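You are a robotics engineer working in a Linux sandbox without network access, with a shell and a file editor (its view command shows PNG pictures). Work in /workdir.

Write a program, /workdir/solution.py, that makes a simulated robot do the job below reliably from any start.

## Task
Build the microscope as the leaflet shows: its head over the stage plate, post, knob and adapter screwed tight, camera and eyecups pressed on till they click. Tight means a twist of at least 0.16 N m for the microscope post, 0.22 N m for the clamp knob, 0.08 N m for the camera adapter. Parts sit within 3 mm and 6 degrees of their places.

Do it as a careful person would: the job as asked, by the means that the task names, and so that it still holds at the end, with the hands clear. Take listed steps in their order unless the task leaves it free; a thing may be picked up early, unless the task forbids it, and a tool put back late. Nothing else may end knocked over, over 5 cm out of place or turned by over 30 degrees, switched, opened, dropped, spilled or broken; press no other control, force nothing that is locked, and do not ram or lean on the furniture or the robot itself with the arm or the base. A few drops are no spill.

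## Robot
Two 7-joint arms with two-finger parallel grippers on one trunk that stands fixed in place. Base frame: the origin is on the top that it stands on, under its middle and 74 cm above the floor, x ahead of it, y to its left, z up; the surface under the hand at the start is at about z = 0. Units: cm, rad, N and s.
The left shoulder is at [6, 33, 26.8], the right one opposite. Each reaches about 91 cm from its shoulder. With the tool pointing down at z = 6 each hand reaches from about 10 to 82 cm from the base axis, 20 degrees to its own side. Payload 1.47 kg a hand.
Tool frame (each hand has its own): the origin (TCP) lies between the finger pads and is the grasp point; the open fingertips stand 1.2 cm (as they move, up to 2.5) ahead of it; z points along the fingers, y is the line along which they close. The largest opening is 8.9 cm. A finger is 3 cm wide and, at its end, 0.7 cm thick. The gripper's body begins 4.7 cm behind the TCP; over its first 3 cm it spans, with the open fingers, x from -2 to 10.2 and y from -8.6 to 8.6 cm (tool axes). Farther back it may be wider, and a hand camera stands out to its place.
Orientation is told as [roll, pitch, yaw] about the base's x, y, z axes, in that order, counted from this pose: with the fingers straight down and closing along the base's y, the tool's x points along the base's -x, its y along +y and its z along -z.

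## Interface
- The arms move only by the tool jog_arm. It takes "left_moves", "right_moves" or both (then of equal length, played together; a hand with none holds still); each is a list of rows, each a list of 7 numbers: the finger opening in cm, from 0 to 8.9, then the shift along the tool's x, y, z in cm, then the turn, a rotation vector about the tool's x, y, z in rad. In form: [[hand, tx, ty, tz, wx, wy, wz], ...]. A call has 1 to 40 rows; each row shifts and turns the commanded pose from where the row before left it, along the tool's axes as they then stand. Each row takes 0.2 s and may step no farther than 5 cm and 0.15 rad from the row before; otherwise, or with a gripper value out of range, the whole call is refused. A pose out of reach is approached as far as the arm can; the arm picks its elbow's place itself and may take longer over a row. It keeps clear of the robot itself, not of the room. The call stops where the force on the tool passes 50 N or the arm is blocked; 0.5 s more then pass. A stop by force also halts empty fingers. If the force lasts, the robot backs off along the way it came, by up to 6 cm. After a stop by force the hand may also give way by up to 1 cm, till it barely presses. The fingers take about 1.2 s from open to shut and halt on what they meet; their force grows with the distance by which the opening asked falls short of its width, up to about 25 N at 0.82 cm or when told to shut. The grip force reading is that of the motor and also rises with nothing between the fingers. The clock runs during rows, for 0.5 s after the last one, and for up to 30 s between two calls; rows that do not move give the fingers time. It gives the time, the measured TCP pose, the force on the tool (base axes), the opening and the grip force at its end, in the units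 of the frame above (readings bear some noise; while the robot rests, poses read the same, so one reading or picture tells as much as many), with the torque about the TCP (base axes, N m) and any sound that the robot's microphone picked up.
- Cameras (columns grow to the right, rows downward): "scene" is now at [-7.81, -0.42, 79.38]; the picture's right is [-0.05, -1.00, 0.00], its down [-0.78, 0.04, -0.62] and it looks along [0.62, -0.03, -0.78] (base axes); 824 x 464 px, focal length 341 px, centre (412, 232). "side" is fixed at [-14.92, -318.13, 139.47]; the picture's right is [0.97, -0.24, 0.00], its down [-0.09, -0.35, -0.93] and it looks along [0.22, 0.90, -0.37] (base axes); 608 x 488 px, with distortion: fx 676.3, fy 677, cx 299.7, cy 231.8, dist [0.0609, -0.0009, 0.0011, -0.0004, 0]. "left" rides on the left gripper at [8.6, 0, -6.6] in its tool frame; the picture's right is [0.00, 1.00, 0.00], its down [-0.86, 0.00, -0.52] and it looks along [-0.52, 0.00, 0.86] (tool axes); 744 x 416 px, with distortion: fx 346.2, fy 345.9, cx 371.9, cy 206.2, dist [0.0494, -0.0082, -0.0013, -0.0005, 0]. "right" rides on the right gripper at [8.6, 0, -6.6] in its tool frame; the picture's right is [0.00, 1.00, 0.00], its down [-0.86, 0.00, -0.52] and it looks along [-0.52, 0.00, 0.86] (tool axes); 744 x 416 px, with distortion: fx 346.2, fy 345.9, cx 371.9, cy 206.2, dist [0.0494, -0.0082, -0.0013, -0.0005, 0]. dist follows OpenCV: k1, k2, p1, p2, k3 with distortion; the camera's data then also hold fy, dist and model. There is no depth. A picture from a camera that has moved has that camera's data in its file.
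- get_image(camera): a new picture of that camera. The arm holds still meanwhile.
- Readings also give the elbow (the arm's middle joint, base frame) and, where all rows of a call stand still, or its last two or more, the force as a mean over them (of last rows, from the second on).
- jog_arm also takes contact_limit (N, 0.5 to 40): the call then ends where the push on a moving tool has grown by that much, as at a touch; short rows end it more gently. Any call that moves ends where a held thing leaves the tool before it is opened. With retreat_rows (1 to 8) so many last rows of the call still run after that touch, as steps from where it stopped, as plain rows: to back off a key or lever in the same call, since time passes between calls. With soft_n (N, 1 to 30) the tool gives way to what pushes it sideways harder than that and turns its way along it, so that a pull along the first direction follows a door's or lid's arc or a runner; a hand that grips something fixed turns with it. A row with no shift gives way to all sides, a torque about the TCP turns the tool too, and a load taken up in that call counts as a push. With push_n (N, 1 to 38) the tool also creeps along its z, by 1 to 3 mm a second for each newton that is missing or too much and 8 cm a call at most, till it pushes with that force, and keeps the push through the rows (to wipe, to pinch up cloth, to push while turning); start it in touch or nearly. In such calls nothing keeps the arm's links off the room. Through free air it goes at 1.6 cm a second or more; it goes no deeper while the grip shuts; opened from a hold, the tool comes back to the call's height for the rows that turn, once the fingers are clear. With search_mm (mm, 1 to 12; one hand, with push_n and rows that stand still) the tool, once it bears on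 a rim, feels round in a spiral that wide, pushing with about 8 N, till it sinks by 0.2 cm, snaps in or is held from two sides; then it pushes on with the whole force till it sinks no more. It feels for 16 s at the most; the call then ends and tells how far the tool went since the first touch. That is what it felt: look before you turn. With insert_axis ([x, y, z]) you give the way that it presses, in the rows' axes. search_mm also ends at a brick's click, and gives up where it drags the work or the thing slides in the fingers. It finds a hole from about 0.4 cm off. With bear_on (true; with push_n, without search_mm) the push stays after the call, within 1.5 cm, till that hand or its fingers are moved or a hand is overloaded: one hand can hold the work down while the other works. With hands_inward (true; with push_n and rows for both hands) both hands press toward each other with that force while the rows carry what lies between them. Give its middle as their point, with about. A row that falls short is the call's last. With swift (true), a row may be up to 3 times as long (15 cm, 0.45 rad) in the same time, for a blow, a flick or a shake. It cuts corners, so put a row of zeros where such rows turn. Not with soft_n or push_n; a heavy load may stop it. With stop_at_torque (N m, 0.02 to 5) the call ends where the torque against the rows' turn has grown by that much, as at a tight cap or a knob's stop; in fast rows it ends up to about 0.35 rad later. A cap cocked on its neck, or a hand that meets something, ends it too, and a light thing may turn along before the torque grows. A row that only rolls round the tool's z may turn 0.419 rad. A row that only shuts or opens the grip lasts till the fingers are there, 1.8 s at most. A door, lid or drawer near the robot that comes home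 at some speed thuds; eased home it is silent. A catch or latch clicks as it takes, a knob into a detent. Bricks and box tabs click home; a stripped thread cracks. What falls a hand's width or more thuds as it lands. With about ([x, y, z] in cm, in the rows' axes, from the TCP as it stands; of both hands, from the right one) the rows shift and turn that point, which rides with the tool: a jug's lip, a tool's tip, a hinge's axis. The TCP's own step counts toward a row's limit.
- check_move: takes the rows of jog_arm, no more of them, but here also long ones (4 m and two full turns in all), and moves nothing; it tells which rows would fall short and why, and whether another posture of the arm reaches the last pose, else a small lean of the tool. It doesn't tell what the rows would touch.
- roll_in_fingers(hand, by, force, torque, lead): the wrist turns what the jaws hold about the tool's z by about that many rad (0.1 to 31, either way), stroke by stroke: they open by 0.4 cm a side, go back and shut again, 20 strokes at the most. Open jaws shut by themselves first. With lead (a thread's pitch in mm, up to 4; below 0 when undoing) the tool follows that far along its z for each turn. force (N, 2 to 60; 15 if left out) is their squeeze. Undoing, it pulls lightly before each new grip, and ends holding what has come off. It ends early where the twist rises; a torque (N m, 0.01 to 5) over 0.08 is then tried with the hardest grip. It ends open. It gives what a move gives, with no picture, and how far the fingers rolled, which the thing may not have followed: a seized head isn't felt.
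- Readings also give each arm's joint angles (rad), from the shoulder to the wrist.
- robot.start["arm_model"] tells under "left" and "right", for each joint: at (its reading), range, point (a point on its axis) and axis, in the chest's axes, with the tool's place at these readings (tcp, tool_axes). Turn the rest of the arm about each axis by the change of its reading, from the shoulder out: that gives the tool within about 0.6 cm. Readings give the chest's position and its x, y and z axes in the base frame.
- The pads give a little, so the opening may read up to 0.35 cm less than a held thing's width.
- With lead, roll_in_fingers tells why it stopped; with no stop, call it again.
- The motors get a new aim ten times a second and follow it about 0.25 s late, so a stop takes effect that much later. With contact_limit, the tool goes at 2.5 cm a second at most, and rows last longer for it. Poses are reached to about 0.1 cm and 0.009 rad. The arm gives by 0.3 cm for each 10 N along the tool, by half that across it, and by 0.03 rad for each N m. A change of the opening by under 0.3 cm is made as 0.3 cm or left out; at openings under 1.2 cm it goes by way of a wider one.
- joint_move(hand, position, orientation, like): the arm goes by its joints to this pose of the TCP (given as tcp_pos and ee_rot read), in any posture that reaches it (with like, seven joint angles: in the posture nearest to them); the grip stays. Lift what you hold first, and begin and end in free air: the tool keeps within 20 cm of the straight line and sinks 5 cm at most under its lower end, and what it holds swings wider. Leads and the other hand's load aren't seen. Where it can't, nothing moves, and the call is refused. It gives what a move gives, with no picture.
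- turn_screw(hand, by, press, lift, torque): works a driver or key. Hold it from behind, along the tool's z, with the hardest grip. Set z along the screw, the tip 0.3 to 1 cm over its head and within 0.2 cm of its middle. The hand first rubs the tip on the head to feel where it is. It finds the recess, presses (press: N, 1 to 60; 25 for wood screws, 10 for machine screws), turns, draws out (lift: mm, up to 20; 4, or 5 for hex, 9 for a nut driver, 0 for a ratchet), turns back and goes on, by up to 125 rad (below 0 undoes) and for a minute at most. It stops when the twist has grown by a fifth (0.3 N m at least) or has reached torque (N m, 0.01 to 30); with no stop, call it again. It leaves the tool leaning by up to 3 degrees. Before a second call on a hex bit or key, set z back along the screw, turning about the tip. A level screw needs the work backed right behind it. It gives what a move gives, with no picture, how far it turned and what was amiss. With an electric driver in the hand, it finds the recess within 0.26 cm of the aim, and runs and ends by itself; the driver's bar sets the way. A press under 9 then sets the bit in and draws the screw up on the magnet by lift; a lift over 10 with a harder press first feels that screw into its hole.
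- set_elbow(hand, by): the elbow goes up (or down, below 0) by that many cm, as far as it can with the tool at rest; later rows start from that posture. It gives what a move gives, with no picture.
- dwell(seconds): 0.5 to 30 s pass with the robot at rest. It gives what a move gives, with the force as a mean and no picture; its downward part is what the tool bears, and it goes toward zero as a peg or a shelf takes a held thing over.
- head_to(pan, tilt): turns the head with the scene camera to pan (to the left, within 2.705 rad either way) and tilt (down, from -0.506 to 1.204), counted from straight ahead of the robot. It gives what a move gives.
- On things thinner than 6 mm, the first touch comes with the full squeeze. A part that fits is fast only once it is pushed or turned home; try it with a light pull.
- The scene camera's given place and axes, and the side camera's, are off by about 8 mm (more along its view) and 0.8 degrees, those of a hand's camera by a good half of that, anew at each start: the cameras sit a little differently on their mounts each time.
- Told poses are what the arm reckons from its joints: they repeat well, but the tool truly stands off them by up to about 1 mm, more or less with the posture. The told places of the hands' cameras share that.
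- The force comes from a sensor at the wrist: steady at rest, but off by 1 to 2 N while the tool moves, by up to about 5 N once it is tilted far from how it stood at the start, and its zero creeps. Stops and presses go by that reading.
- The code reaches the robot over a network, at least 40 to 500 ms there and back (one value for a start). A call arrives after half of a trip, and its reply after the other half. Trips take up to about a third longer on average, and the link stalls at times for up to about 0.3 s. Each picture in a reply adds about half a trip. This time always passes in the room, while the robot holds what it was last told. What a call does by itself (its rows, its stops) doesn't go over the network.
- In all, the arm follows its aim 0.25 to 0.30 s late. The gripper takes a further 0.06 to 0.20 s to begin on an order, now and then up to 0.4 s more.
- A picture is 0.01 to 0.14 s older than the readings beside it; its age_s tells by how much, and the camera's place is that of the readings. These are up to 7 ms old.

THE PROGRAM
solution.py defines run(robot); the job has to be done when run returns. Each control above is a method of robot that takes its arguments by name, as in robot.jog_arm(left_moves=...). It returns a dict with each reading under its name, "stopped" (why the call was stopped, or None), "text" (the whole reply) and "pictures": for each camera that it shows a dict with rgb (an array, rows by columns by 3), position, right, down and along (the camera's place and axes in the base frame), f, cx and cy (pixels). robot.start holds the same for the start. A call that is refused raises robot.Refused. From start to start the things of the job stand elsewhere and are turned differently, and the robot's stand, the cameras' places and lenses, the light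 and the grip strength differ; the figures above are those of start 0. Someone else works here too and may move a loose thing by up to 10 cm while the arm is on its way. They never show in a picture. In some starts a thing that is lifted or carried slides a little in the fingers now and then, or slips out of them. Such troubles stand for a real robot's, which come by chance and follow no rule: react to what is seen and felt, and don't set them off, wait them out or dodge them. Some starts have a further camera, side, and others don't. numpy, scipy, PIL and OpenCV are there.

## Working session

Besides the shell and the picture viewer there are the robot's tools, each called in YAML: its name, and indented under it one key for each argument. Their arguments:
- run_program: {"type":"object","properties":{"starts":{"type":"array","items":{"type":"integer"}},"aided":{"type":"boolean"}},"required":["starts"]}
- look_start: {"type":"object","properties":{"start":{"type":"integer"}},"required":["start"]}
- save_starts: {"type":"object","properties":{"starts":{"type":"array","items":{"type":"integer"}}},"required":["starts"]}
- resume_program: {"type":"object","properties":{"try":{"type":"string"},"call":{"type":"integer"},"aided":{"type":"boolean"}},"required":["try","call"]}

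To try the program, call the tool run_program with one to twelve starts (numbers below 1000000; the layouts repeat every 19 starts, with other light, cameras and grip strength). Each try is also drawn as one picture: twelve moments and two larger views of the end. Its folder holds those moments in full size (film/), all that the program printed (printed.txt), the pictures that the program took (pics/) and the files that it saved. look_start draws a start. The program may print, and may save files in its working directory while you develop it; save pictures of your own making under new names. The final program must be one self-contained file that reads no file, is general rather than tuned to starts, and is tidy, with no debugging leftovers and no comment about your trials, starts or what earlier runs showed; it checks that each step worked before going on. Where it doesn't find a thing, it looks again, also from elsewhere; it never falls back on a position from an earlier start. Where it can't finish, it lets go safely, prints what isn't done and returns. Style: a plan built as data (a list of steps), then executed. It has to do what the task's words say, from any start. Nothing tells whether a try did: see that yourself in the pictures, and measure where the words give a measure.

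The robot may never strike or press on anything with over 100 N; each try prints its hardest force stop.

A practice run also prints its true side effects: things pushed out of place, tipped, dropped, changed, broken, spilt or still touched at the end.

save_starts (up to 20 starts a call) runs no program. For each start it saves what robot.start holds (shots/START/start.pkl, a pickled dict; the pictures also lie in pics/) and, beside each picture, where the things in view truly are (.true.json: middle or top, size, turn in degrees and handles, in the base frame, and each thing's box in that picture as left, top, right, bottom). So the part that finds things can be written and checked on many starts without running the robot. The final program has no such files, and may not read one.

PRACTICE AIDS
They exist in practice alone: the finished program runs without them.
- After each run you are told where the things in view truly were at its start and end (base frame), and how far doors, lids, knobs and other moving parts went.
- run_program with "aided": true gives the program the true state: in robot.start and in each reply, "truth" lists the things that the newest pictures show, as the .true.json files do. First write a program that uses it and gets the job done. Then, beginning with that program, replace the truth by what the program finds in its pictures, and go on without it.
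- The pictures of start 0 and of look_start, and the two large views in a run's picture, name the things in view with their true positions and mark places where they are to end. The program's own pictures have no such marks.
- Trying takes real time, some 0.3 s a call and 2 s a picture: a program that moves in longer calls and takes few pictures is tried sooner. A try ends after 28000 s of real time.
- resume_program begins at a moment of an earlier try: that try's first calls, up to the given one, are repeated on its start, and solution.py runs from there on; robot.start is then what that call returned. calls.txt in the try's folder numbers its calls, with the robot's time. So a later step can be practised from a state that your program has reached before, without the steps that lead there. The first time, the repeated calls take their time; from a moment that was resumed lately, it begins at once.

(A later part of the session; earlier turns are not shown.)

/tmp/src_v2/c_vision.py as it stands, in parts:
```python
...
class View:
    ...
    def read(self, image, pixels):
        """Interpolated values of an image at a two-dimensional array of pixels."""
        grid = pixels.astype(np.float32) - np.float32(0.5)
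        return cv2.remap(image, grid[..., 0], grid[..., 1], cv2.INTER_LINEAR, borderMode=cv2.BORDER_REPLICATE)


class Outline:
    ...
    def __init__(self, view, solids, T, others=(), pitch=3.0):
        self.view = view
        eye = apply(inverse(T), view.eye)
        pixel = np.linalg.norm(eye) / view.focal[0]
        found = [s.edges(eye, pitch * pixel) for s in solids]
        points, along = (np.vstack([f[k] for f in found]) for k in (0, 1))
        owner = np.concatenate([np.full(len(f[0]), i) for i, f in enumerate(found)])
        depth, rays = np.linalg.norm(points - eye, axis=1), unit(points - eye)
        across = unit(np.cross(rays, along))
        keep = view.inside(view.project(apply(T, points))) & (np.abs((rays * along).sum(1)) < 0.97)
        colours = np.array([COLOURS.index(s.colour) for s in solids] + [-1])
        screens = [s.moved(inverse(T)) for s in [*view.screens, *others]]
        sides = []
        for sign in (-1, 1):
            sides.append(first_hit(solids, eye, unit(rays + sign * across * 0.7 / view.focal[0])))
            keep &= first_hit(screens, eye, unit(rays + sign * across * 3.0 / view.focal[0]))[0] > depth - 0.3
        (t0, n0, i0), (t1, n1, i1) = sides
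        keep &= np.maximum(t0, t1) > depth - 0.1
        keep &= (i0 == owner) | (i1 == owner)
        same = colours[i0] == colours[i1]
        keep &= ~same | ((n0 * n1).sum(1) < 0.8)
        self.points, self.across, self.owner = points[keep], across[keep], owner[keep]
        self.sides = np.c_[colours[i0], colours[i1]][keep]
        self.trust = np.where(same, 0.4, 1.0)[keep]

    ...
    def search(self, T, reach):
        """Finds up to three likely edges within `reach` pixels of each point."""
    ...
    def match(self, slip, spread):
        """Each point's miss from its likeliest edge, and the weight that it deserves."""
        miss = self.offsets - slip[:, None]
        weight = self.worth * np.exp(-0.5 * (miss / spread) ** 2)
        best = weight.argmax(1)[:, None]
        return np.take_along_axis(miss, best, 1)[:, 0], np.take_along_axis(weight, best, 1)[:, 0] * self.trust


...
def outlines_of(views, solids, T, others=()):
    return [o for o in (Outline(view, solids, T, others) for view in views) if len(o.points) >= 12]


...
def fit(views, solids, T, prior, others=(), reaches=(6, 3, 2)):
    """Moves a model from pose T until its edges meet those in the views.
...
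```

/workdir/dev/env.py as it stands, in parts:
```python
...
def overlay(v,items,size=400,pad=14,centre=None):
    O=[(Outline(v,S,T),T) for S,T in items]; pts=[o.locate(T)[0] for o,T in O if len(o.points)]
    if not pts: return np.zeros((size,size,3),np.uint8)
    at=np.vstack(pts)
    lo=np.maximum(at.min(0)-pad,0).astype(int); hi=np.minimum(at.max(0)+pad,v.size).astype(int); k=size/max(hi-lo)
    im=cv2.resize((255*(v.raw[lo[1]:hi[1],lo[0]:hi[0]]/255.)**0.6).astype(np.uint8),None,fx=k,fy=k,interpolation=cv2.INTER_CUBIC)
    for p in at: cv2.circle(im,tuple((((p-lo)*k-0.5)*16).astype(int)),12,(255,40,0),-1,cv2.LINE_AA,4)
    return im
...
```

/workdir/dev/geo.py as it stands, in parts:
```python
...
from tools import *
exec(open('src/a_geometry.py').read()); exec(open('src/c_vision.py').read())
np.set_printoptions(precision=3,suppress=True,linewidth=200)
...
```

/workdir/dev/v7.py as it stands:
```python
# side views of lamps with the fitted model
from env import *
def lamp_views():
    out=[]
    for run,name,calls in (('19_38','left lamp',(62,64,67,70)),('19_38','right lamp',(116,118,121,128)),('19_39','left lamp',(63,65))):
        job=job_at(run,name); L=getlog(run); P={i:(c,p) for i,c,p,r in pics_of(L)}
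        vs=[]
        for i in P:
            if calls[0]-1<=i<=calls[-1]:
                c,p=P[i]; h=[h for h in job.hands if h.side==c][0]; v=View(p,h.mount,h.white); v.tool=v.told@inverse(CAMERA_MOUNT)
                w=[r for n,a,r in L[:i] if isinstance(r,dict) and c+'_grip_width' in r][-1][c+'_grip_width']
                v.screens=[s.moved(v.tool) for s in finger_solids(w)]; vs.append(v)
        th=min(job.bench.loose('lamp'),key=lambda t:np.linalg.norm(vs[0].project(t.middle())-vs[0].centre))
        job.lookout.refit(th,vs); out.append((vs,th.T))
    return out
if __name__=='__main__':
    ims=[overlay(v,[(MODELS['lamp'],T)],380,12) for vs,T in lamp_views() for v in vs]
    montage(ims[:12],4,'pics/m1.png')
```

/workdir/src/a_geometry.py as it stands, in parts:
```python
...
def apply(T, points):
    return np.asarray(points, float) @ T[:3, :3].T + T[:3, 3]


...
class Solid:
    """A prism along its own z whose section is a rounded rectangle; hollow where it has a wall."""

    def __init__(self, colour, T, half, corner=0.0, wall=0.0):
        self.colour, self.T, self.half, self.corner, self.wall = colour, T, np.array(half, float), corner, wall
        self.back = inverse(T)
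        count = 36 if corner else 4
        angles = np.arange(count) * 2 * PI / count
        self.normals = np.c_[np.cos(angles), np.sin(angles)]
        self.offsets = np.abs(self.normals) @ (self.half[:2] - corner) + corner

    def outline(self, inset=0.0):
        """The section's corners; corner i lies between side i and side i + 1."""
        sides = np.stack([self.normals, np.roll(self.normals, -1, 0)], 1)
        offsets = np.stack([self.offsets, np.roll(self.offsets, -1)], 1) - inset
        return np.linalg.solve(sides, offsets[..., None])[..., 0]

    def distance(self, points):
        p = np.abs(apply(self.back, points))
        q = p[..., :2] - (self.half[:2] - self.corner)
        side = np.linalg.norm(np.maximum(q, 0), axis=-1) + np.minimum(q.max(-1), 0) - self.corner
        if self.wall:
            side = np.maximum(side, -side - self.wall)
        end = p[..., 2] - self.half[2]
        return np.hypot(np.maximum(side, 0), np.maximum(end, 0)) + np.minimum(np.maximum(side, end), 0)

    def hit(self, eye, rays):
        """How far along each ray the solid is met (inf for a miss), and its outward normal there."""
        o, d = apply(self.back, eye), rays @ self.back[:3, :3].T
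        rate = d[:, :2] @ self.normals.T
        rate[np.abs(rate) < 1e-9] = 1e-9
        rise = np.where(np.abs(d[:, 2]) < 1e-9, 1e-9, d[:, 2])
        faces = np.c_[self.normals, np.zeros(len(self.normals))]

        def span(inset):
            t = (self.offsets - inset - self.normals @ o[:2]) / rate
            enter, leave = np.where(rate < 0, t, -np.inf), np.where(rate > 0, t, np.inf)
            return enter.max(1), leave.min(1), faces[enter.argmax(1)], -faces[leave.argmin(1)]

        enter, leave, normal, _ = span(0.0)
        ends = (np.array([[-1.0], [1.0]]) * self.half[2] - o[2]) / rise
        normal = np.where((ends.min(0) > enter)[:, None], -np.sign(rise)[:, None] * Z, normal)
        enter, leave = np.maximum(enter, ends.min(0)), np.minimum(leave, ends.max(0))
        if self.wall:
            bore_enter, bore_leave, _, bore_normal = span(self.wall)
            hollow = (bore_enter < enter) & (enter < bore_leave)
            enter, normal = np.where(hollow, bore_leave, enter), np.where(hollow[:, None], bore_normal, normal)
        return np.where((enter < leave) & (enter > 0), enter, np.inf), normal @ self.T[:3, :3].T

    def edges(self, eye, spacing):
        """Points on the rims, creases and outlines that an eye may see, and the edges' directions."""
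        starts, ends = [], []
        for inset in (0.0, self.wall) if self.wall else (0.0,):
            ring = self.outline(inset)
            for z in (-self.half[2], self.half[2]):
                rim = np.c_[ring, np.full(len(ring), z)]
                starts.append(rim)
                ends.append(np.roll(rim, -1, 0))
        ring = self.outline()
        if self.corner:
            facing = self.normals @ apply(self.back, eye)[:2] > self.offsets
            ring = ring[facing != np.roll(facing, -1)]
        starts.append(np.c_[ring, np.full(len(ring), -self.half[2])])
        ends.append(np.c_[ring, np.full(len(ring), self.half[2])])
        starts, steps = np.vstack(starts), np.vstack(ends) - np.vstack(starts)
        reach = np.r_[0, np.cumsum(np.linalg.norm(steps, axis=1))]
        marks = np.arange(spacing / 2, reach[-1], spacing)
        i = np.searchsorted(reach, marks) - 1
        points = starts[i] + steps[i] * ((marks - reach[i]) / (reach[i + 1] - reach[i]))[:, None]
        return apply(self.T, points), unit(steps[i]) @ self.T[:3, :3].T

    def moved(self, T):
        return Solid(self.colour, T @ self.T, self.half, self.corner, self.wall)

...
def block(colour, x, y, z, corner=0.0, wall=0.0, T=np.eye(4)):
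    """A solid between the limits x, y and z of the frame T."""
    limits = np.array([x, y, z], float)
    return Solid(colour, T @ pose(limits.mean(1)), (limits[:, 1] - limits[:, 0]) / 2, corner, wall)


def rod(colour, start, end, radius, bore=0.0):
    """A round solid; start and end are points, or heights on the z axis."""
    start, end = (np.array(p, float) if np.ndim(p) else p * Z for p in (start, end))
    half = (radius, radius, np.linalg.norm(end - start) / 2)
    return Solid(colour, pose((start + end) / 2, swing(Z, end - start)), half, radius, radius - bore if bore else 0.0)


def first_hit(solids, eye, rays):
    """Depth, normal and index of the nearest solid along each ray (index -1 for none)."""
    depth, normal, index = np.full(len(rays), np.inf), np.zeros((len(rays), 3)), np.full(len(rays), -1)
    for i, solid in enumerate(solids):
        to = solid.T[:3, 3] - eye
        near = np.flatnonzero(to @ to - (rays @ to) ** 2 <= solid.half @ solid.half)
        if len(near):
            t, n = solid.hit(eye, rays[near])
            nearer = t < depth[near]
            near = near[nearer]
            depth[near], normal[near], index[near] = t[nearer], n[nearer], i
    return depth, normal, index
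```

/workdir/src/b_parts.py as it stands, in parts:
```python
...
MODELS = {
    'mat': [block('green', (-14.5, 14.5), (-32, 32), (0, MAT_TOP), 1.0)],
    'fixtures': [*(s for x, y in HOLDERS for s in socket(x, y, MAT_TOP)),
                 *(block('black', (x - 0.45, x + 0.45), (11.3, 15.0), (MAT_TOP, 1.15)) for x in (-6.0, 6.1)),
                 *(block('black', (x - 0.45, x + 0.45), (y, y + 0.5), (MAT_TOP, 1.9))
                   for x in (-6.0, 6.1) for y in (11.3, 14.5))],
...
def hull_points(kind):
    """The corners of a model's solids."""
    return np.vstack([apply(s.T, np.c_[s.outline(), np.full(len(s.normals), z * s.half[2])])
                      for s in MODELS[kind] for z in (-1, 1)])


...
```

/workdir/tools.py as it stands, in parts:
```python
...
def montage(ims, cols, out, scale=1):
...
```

```bash
cd /workdir && cat > dev/ed.py <<'E'
def sub(f,a,b):
    f='/workdir/src/'+f if not f.startswith(('/','dev')) else f
    s=open(f).read(); assert s.count(a)==1,(f,s.count(a),a); open(f,'w').write(s.replace(a,b))
def between_(f,a,b,new):
    f='/workdir/src/'+f; s=open(f).read(); i=s.index(a); j=s.index(b,i) if b else len(s); open(f,'w').write(s[:i]+new+s[j:])
E
python3 - <<'E'
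exec(open('dev/ed.py').read())
f='a_geometry.py'
sub(f,'''    """A prism along its own z whose section is a rounded rectangle; hollow where it has a wall."""

    def __init__(self, colour, T, half, corner=0.0, wall=0.0):
        self.colour, self.T, self.half, self.corner, self.wall = colour, T, np.array(half, float), corner, wall
''','''    """A prism along its own z whose section is a rounded rectangle; hollow where it has a wall.

    It widens by `taper` for each cm along z. A `smooth` solid shows no crease against its own colour.
    """

    def __init__(self, colour, T, half, corner=0.0, wall=0.0, taper=0.0, smooth=False):
        self.colour, self.T, self.half, self.corner, self.wall = colour, T, np.array(half, float), corner, wall
        self.taper, self.smooth = taper, smooth
''')
sub(f,'''        rate = d[:, :2] @ self.normals.T
''','''        faces = np.c_[self.normals, np.full(len(self.normals), -self.taper)]
        rate = d @ faces.T
''')
sub(f,'''        faces = np.c_[self.normals, np.zeros(len(self.normals))]

''','''
''')
sub(f,"t = (self.offsets - inset - self.normals @ o[:2]) / rate","t = (self.offsets - inset - faces @ o) / rate")
between_(f,'''        starts, ends = [], []
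        for inset''','''        starts, steps =''','''        starts, ends, eye = [], [], apply(self.back, eye)
        for inset in (0.0, self.wall) if self.wall else (0.0,):
            for rim in self.rims(inset):
                starts.append(rim)
                ends.append(np.roll(rim, -1, 0))
        facing = self.normals @ eye[:2] > self.offsets + self.taper * eye[2]
        low, high = self.rims()[:, (facing != np.roll(facing, -1)) | (self.corner == 0)]
        starts.append(low)
        ends.append(high)
''')
sub(f,'''    def distance(self, points):''','''    def rims(self, inset=0.0):
        """The corners of its two ends."""
        return np.array([np.c_[self.outline(inset - self.taper * z), np.full(len(self.normals), z)]
                         for z in (-self.half[2], self.half[2])])

    def distance(self, points):''')
sub(f,"return Solid(self.colour, T @ self.T, self.half, self.corner, self.wall)","return Solid(self.colour, T @ self.T, self.half, self.corner, self.wall, self.taper, self.smooth)")
sub(f,'''def first_hit(''','''def bend(colour, *knots):
    """Smooth round solids through knots in the xz plane, each given as x, z and radius."""
    solids = []
    for (x0, z0, r0), (x1, z1, r1) in zip(knots, knots[1:]):
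        shape = rod(colour, (x0, 0, z0), (x1, 0, z1), (r0 + r1) / 2)
        solids.append(Solid(colour, shape.T, shape.half, shape.corner, 0.0, (r1 - r0) / (2 * shape.half[2]), True))
    return solids


def first_hit(''')
sub('b_parts.py','''    return np.vstack([apply(s.T, np.c_[s.outline(), np.full(len(s.normals), z * s.half[2])])
                      for s in MODELS[kind] for z in (-1, 1)])''','''    return np.vstack([apply(s.T, rim) for s in MODELS[kind] for rim in s.rims()])''')
sub('c_vision.py','''        keep &= ~same | ((n0 * n1).sum(1) < 0.8)''','''        keep &= ~same | ((n0 * n1).sum(1) < 0.8) & ~np.array([s.smooth for s in solids])[owner]''')
E
cat > dev/geo6.py <<'E'
from v7 import *
def note(*a): pass
import env; env.note=note
sets=[[vs,T] for vs,T in lamp_views()]
def model(w=0.585,h=3.4,r=0.29,z1=5.9,x2=0.2,z2=6.6,x3=0.62,z3=7.1,x4=1.2,z4=7.2,bx=1.15,bz=7.2,rb=0.5,lc=0.45,R=0.9,L=2.05,a=0.885):
    d=np.array([math.cos(a),-math.sin(a)]); b=np.array([bx,bz])
    return [block('black',(-w,w),(-w,w),(0,h)),*bend('metal',(0,h,r),(0,z1,r),(x2,z2,r),(x3,z3,r),(x4,z4,r)),*bend('blue',(*b,rb),(*(b+d*lc),R),(*(b+d*L),R))]
import inspect
dims={k:v.default for k,v in inspect.signature(model).parameters.items()}
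def score(dims):
    S=model(**dims); t=0
    for vs,T in sets:
        for o in outlines_of(vs,S,T):
            o.search(T,3); t+=o.match(np.zeros(len(o.points)),1.2)[1].sum()-0.35*o.trust.sum()
    return t
for it,step in enumerate((0.08,0.05,0.03,0.02)):
    for s in sets: s[1],st=fit(s[0],model(**dims),s[1],np.array([.3,.3,.3,.1,.1,.1]),(),(4,2)); print('%.2f'%st,end=' ')
    best=score(dims)
    for k in dims:
        for sg in (1,-1):
            ok=False
            while True:
                d={**dims,k:dims[k]+sg*step*(0.3 if k in 'wraR' else 1)}; sc=score(d)
                if sc<=best: break
                dims,best,ok=d,sc,True
            if ok: break
    print(round(best),{k:round(v,2) for k,v in dims.items()})
montage([overlay(v,[(model(**dims),T)],330,12) for vs,T in sets for v in vs][:10],5,'pics/m1.png')
E
OMP_NUM_THREADS=1 python3 dev/geo6.py
```

```text
0.44 0.56 0.57 431 {'w': 0.58, 'h': 3.4, 'r': 0.31, 'z1': 5.9, 'x2': 0.2, 'z2': 6.6, 'x3': 0.62, 'z3': 7.1, 'x4': 1.28, 'z4': 7.04, 'bx': 1.15, 'bz': 7.2, 'rb': 0.5, 'lc': 0.53, 'R': 0.88, 'L': 1.97, 'a': 0.89}
0.46 0.58 0.65 444 {'w': 0.58, 'h': 3.4, 'r': 0.31, 'z1': 5.85, 'x2': 0.2, 'z2': 6.6, 'x3': 0.62, 'z3': 7.1, 'x4': 1.28, 'z4': 7.09, 'bx': 1.15, 'bz': 7.2, 'rb': 0.5, 'lc': 0.53, 'R': 0.88, 'L': 1.97, 'a': 0.89}
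0.47 0.58 0.66 448 {'w': 0.58, 'h': 3.37, 'r': 0.31, 'z1': 5.88, 'x2': 0.2, 'z2': 6.6, 'x3': 0.62, 'z3': 7.13, 'x4': 1.28, 'z4': 7.09, 'bx': 1.18, 'bz': 7.2, 'rb': 0.53, 'lc': 0.5, 'R': 0.88, 'L': 1.97, 'a': 0.89}
0.48 0.57 0.63 450 {'w': 0.58, 'h': 3.39, 'r': 0.31, 'z1': 5.9, 'x2': 0.24, 'z2': 6.6, 'x3': 0.62, 'z3': 7.15, 'x4': 1.28, 'z4': 7.09, 'bx': 1.18, 'bz': 7.2, 'rb': 0.51, 'lc': 0.5, 'R': 0.88, 'L': 1.97, 'a': 0.89}
```

View /workdir/pics/m1.png

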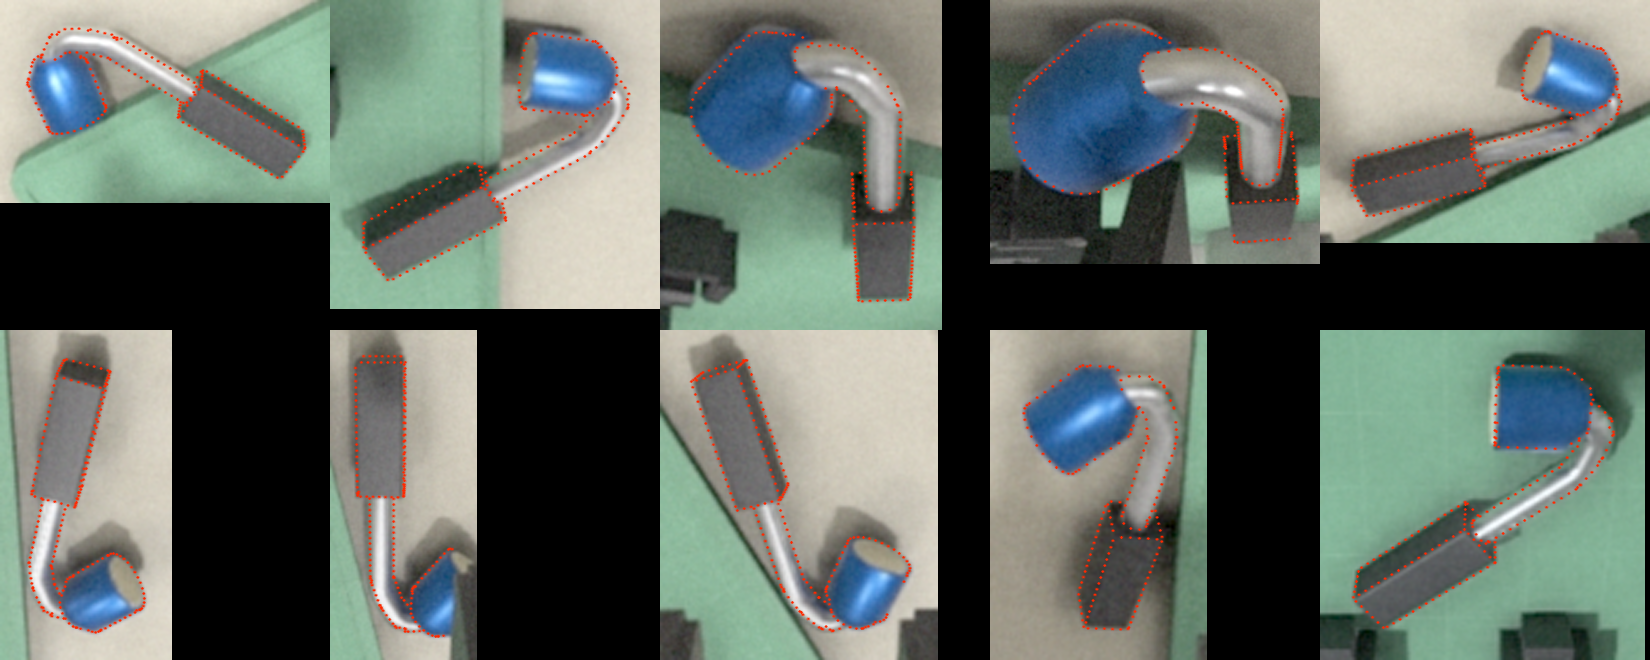

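```bash
cd /workdir; ls; ls src dev; wc -l src/*.py
```

```text
build.py
dev
pics
runs
shots
solution.py
src
start0
tools.py
dev:
armfit.py
ba.py
cam0.py
crops.py
ed.py
env.py
geo.py
geo1.py
geo2.py
geo3.py
geo4.py
geo5.py
geo6.py
kin0.py
lib0.py
main_resume.py
main_survey.py
mock.py
mounts0.pkl
n.py
pics.py
rec.py
resume.py
show.py
t1.py
t10.py
t11.py
t2.py
t3.py
t4.py
t5.py
t6.py
t7.py
t8.py
t9.py
v1.py
v2.py
v3.py
v4.py
v5.py
v6.py
v7.py
world0.pkl
world1.pkl
world10.pkl
world11.pkl
world13.pkl
world14.pkl
world15.pkl
world16.pkl
world17.pkl
world18.pkl
world2.pkl
world3.pkl
world4.pkl
world5.pkl
world6.pkl
world7.pkl
world8.pkl
world9.pkl
x1.py
x2.py

src:
a_geometry.py
b_parts.py
c_vision.py
d_arms.py
e_bench.py
f_survey.py
g_grips.py
h_plan.py
i_lookout.py
j_job.py
  206 src/a_geometry.py
   75 src/b_parts.py
  275 src/c_vision.py
  244 src/d_arms.py
  175 src/e_bench.py
  133 src/f_survey.py
  251 src/g_grips.py
   35 src/h_plan.py
  229 src/i_lookout.py
  290 src/j_job.py
 1913 total
```

```bash
cd /workdir; cat src/a_geometry.py src/b_parts.py
```

```text
"""Builds the stereo microscope that the leaflet shows, step by step.

Every part has a solid model. The models are fitted to the edges in the hand cameras' pictures, and the
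same solids keep the arms clear of things. Lengths are in cm, angles in rad, poses are 4x4 matrices.
"""
import math
from dataclasses import dataclass, field
from functools import cache

import cv2
import numpy as np
from scipy.sparse.csgraph import shortest_path
from scipy.spatial.transform import Rotation

# ---------------------------------------------------------------- geometry

PI = math.pi
X, Y, Z = np.eye(3)
TOOL_DOWN = np.diag([-1.0, 1.0, -1.0])


def unit(v):
    v = np.asarray(v, float)
    return v / np.maximum(np.linalg.norm(v, axis=-1, keepdims=True), 1e-12)


def spin(vector):
    return Rotation.from_rotvec(vector).as_matrix()


def spin_vector(matrix):
    return Rotation.from_matrix(matrix).as_rotvec()


def angle_between(a, b):
    return math.acos(float(np.clip(unit(a) @ unit(b), -1, 1)))


def wrapped(angle):
    return (angle + PI) % (2 * PI) - PI


def pose(at=(0, 0, 0), axes=None):
    T = np.eye(4)
    T[:3, 3] = at
    if axes is not None:
        T[:3, :3] = axes
    return T


def turned(vector):
    return pose(axes=spin(vector))


def shifted(T, by):
    return pose(by) @ T


def inverse(T):
    return pose(-T[:3, :3].T @ T[:3, 3], T[:3, :3].T)


def apply(T, points):
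    return np.asarray(points, float) @ T[:3, :3].T + T[:3, 3]


def yaw_of(T):
    return math.atan2(T[1, 0], T[0, 0])


def swing(a, b):
    """The shortest turn that takes direction a to direction b."""
    axis = np.cross(a, b)
    if np.linalg.norm(axis) < 1e-9:
        axis = np.cross(a, X if abs(unit(a)[0]) < 0.9 else Y)
    return spin(unit(axis) * angle_between(a, b))


def between(A, B, share):
    turn = spin_vector(A[:3, :3].T @ B[:3, :3])
    return pose(A[:3, 3] + share * (B[:3, 3] - A[:3, 3]), A[:3, :3] @ spin(share * turn))


def gap(A, B):
    """Distance and angle between two poses."""
    return np.linalg.norm(A[:3, 3] - B[:3, 3]), np.linalg.norm(spin_vector(A[:3, :3].T @ B[:3, :3]))


class Solid:
    """A prism along its own z whose section is a rounded rectangle; hollow where it has a wall.

    It widens by `taper` for each cm along z. A `smooth` solid shows no crease against its own colour.
    """

    def __init__(self, colour, T, half, corner=0.0, wall=0.0, taper=0.0, smooth=False):
        self.colour, self.T, self.half, self.corner, self.wall = colour, T, np.array(half, float), corner, wall
        self.taper, self.smooth = taper, smooth
        self.back = inverse(T)
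        count = 36 if corner else 4
        angles = np.arange(count) * 2 * PI / count
        self.normals = np.c_[np.cos(angles), np.sin(angles)]
        self.offsets = np.abs(self.normals) @ (self.half[:2] - corner) + corner

    def outline(self, inset=0.0):
        """The section's corners; corner i lies between side i and side i + 1."""
        sides = np.stack([self.normals, np.roll(self.normals, -1, 0)], 1)
        offsets = np.stack([self.offsets, np.roll(self.offsets, -1)], 1) - inset
        return np.linalg.solve(sides, offsets[..., None])[..., 0]

    def rims(self, inset=0.0):
        """The corners of its two ends."""
        return np.array([np.c_[self.outline(inset - self.taper * z), np.full(len(self.normals), z)]
                         for z in (-self.half[2], self.half[2])])

    def distance(self, points):
        p = np.abs(apply(self.back, points))
        q = p[..., :2] - (self.half[:2] - self.corner)
        side = np.linalg.norm(np.maximum(q, 0), axis=-1) + np.minimum(q.max(-1), 0) - self.corner
        if self.wall:
            side = np.maximum(side, -side - self.wall)
        end = p[..., 2] - self.half[2]
        return np.hypot(np.maximum(side, 0), np.maximum(end, 0)) + np.minimum(np.maximum(side, end), 0)

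    def hit(self, eye, rays):
        """How far along each ray the solid is met (inf for a miss), and its outward normal there."""
        o, d = apply(self.back, eye), rays @ self.back[:3, :3].T
        faces = np.c_[self.normals, np.full(len(self.normals), -self.taper)]
        rate = d @ faces.T
        rate[np.abs(rate) < 1e-9] = 1e-9
        rise = np.where(np.abs(d[:, 2]) < 1e-9, 1e-9, d[:, 2])

        def span(inset):
            t = (self.offsets - inset - faces @ o) / rate
            enter, leave = np.where(rate < 0, t, -np.inf), np.where(rate > 0, t, np.inf)
            return enter.max(1), leave.min(1), faces[enter.argmax(1)], -faces[leave.argmin(1)]

        enter, leave, normal, _ = span(0.0)
        ends = (np.array([[-1.0], [1.0]]) * self.half[2] - o[2]) / rise
        normal = np.where((ends.min(0) > enter)[:, None], -np.sign(rise)[:, None] * Z, normal)
        enter, leave = np.maximum(enter, ends.min(0)), np.minimum(leave, ends.max(0))
        if self.wall:
            bore_enter, bore_leave, _, bore_normal = span(self.wall)
            hollow = (bore_enter < enter) & (enter < bore_leave)
            enter, normal = np.where(hollow, bore_leave, enter), np.where(hollow[:, None], bore_normal, normal)
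        return np.where((enter < leave) & (enter > 0), enter, np.inf), normal @ self.T[:3, :3].T

    def edges(self, eye, spacing):
        """Points on the rims, creases and outlines that an eye may see, and the edges' directions."""
        starts, ends, eye = [], [], apply(self.back, eye)
        for inset in (0.0, self.wall) if self.wall else (0.0,):
            for rim in self.rims(inset):
                starts.append(rim)
                ends.append(np.roll(rim, -1, 0))
        facing = self.normals @ eye[:2] > self.offsets + self.taper * eye[2]
        low, high = self.rims()[:, (facing != np.roll(facing, -1)) | (self.corner == 0)]
        starts.append(low)
        ends.append(high)
        starts, steps = np.vstack(starts), np.vstack(ends) - np.vstack(starts)
        reach = np.r_[0, np.cumsum(np.linalg.norm(steps, axis=1))]
        marks = np.arange(spacing / 2, reach[-1], spacing)
        i = np.searchsorted(reach, marks) - 1
        points = starts[i] + steps[i] * ((marks - reach[i]) / (reach[i + 1] - reach[i]))[:, None]
        return apply(self.T, points), unit(steps[i]) @ self.T[:3, :3].T

    def moved(self, T):
        return Solid(self.colour, T @ self.T, self.half, self.corner, self.wall, self.taper, self.smooth)

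    def filled(self):
        return Solid(self.colour, self.T, self.half, self.corner)


def block(colour, x, y, z, corner=0.0, wall=0.0, T=np.eye(4)):
    """A solid between the limits x, y and z of the frame T."""
    limits = np.array([x, y, z], float)
    return Solid(colour, T @ pose(limits.mean(1)), (limits[:, 1] - limits[:, 0]) / 2, corner, wall)


def rod(colour, start, end, radius, bore=0.0):
    """A round solid; start and end are points, or heights on the z axis."""
    start, end = (np.array(p, float) if np.ndim(p) else p * Z for p in (start, end))
    half = (radius, radius, np.linalg.norm(end - start) / 2)
    return Solid(colour, pose((start + end) / 2, swing(Z, end - start)), half, radius, radius - bore if bore else 0.0)


def bend(colour, *knots):
    """Smooth round solids through knots in the xz plane, each given as x, z and radius."""
    solids = []
    for (x0, z0, r0), (x1, z1, r1) in zip(knots, knots[1:]):
        shape = rod(colour, (x0, 0, z0), (x1, 0, z1), (r0 + r1) / 2)
        solids.append(Solid(colour, shape.T, shape.half, shape.corner, 0.0, (r1 - r0) / (2 * shape.half[2]), True))
    return solids


def first_hit(solids, eye, rays):
    """Depth, normal and index of the nearest solid along each ray (index -1 for none)."""
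    depth, normal, index = np.full(len(rays), np.inf), np.zeros((len(rays), 3)), np.full(len(rays), -1)
    for i, solid in enumerate(solids):
        to = solid.T[:3, 3] - eye
        near = np.flatnonzero(to @ to - (rays @ to) ** 2 <= solid.half @ solid.half)
        if len(near):
            t, n = solid.hit(eye, rays[near])
            nearer = t < depth[near]
            near = near[nearer]
            depth[near], normal[near], index[near] = t[nearer], n[nearer], i
    return depth, normal, index


# ---------------------------------------------------------------- the kit

MAT_TOP, MAT_HALF = 0.7, np.array([14.5, 32.0])
BASE_TOP, STUD_X, STAGE_X, SOCKET_Y = 1.6, -7.8, 0.6, 6.4
BRIDGE = pose((3.37, 0, 7.36), spin(Y * PI / 4))
TUBE_Y, TUBE_END = 3.1, 4.87
HOLDERS = ((10.6, -21.5), (10.6, -26.8))
EASEL_FACE = pose((9.2, 0, 0), spin(-Y * 0.47))


def socket(x, y, z):
    return [block('black', (x - a, x + a), (y - b, y + b), (z, z + 1.4)) for a, b in ((0.75, 1.02), (1.02, 0.75))]


# Each model stands on its own z = 0, the way up that it has in the finished microscope.
MODELS = {
    'mat': [block('green', (-14.5, 14.5), (-32, 32), (0, MAT_TOP), 1.0)],
    'fixtures': [*(s for x, y in HOLDERS for s in socket(x, y, MAT_TOP)),
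                 *(block('black', (x - 0.45, x + 0.45), (11.3, 15.0), (MAT_TOP, 1.15)) for x in (-6.0, 6.1)),
                 *(block('black', (x - 0.45, x + 0.45), (y, y + 0.5), (MAT_TOP, 1.9))
                   for x in (-6.0, 6.1) for y in (11.3, 14.5))],
    'leaflet': [block('white', (-0.2, 0), (-21, 21), (0, 29.7), T=EASEL_FACE)],
    'base': [block('white', (-11, 11), (-8.5, 8.5), (0, BASE_TOP), 2.25),
             rod('metal', (STUD_X, 0, BASE_TOP), (STUD_X, 0, BASE_TOP + 1.15), 0.45),
             rod('white', (STAGE_X, 0, BASE_TOP), (STAGE_X, 0, BASE_TOP + 0.3), 3.45, 3.05),
             *socket(STAGE_X, SOCKET_Y, BASE_TOP), *socket(STAGE_X, -SOCKET_Y, BASE_TOP)],
    'stage plate': [rod('black', 0, 0.8, 2.9)],
    'lamp': [block('black', (-0.585, 0.585), (-0.585, 0.585), (0, 3.4)), rod('metal', 3.4, 6.05, 0.25),
             rod('metal', 6.05, (0.55, 0, 7.1), 0.25), rod('metal', (0.55, 0, 7.1), (1.1, 0, 7.3), 0.25),
             rod('blue', (1.44, 0, 6.89), (2.45, 0, 5.65), 0.84)],
    'post': [rod('metal', 0, 16.65, 1.245), rod('metal', 16.65, 18.05, 0.35)],
    'sleeve': [rod('black', 0, 11.0, 1.67, 1.33)],
    'focus arm': [rod('white', 0, 6.0, 1.97, 1.34), block('white', (1.6, 4.88), (-1.9, 1.9), (0, 6.0)),
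                  *(rod('black', (3.25, s * 2.2, 3.3), (3.25, s * 3.63, 3.3), 1.6) for s in (-1, 1)),
                  rod('white', (8.42, 0, 0), (8.42, 0, 1.8), 3.39, 2.68)],
    'knob': [rod('red', 0, 1.82, 1.78)],
    'head': [rod('black', 0, 4.0, 2.51), block('white', (-3.4, 3.4), (-2.9, 2.9), (4.0, 8.8), 0.5),
             rod('metal', 8.8, 9.6, 1.08), rod('black', 9.6, 9.61, 0.78),
             block('white', (-1.8, 1.8), (-4.8, 4.8), (-1.5, 1.5), 0.8, T=BRIDGE),
             *(rod('black', *apply(BRIDGE, [(0, y, 1.5), (0, y, TUBE_END)]), 1.52, 1.18) for y in (-TUBE_Y, TUBE_Y))],
    'adapter': [rod('metal', 0, 2.9, 1.7), rod('metal', 2.9, 3.78, 0.92), rod('black', 3.78, 3.79, 0.69)],
    'camera': [rod('blue', 0, 3.68, 1.97), rod('black', 3.68, 3.8, 1.49)],
    'eyepiece': [rod('metal', 0, 1.8, 1.1), rod('black', 1.8, 3.35, 1.54), rod('white', 3.35, 3.7, 1.54),
                 rod('black', 3.7, 4.37, 1.54), rod('black', 4.37, 4.99, 1.24), rod('blue', 4.99, 5.0, 1.0)],
    'eyecup': [rod('black', 0, 1.47, 1.72, 1.33), rod('metal', 1.47, 1.48, 1.72, 1.33)],
}
ROUND = {'stage plate', 'post', 'sleeve', 'knob', 'adapter', 'camera', 'eyepiece', 'eyecup'}


@cache
def hull_points(kind):
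    """The corners of a model's solids."""
    return np.vstack([apply(s.T, rim) for s in MODELS[kind] for rim in s.rims()])


@dataclass(eq=False)
class Thing:
    """A thing on the bench with its pose, as last seen.

    `sunk` is how far it must be drawn along its axis to be free; `failed` lists the hands and grips that failed on it.
    """
    kind: str
    T: np.ndarray
    built: bool = False
    sunk: float = 0.0
    failed: list = field(default_factory=list)

    def solids(self):
        return [s.moved(self.T) for s in MODELS[self.kind]]

    def middle(self):
        points = hull_points(self.kind)
        return apply(self.T, (points.min(0) + points.max(0)) / 2)
```

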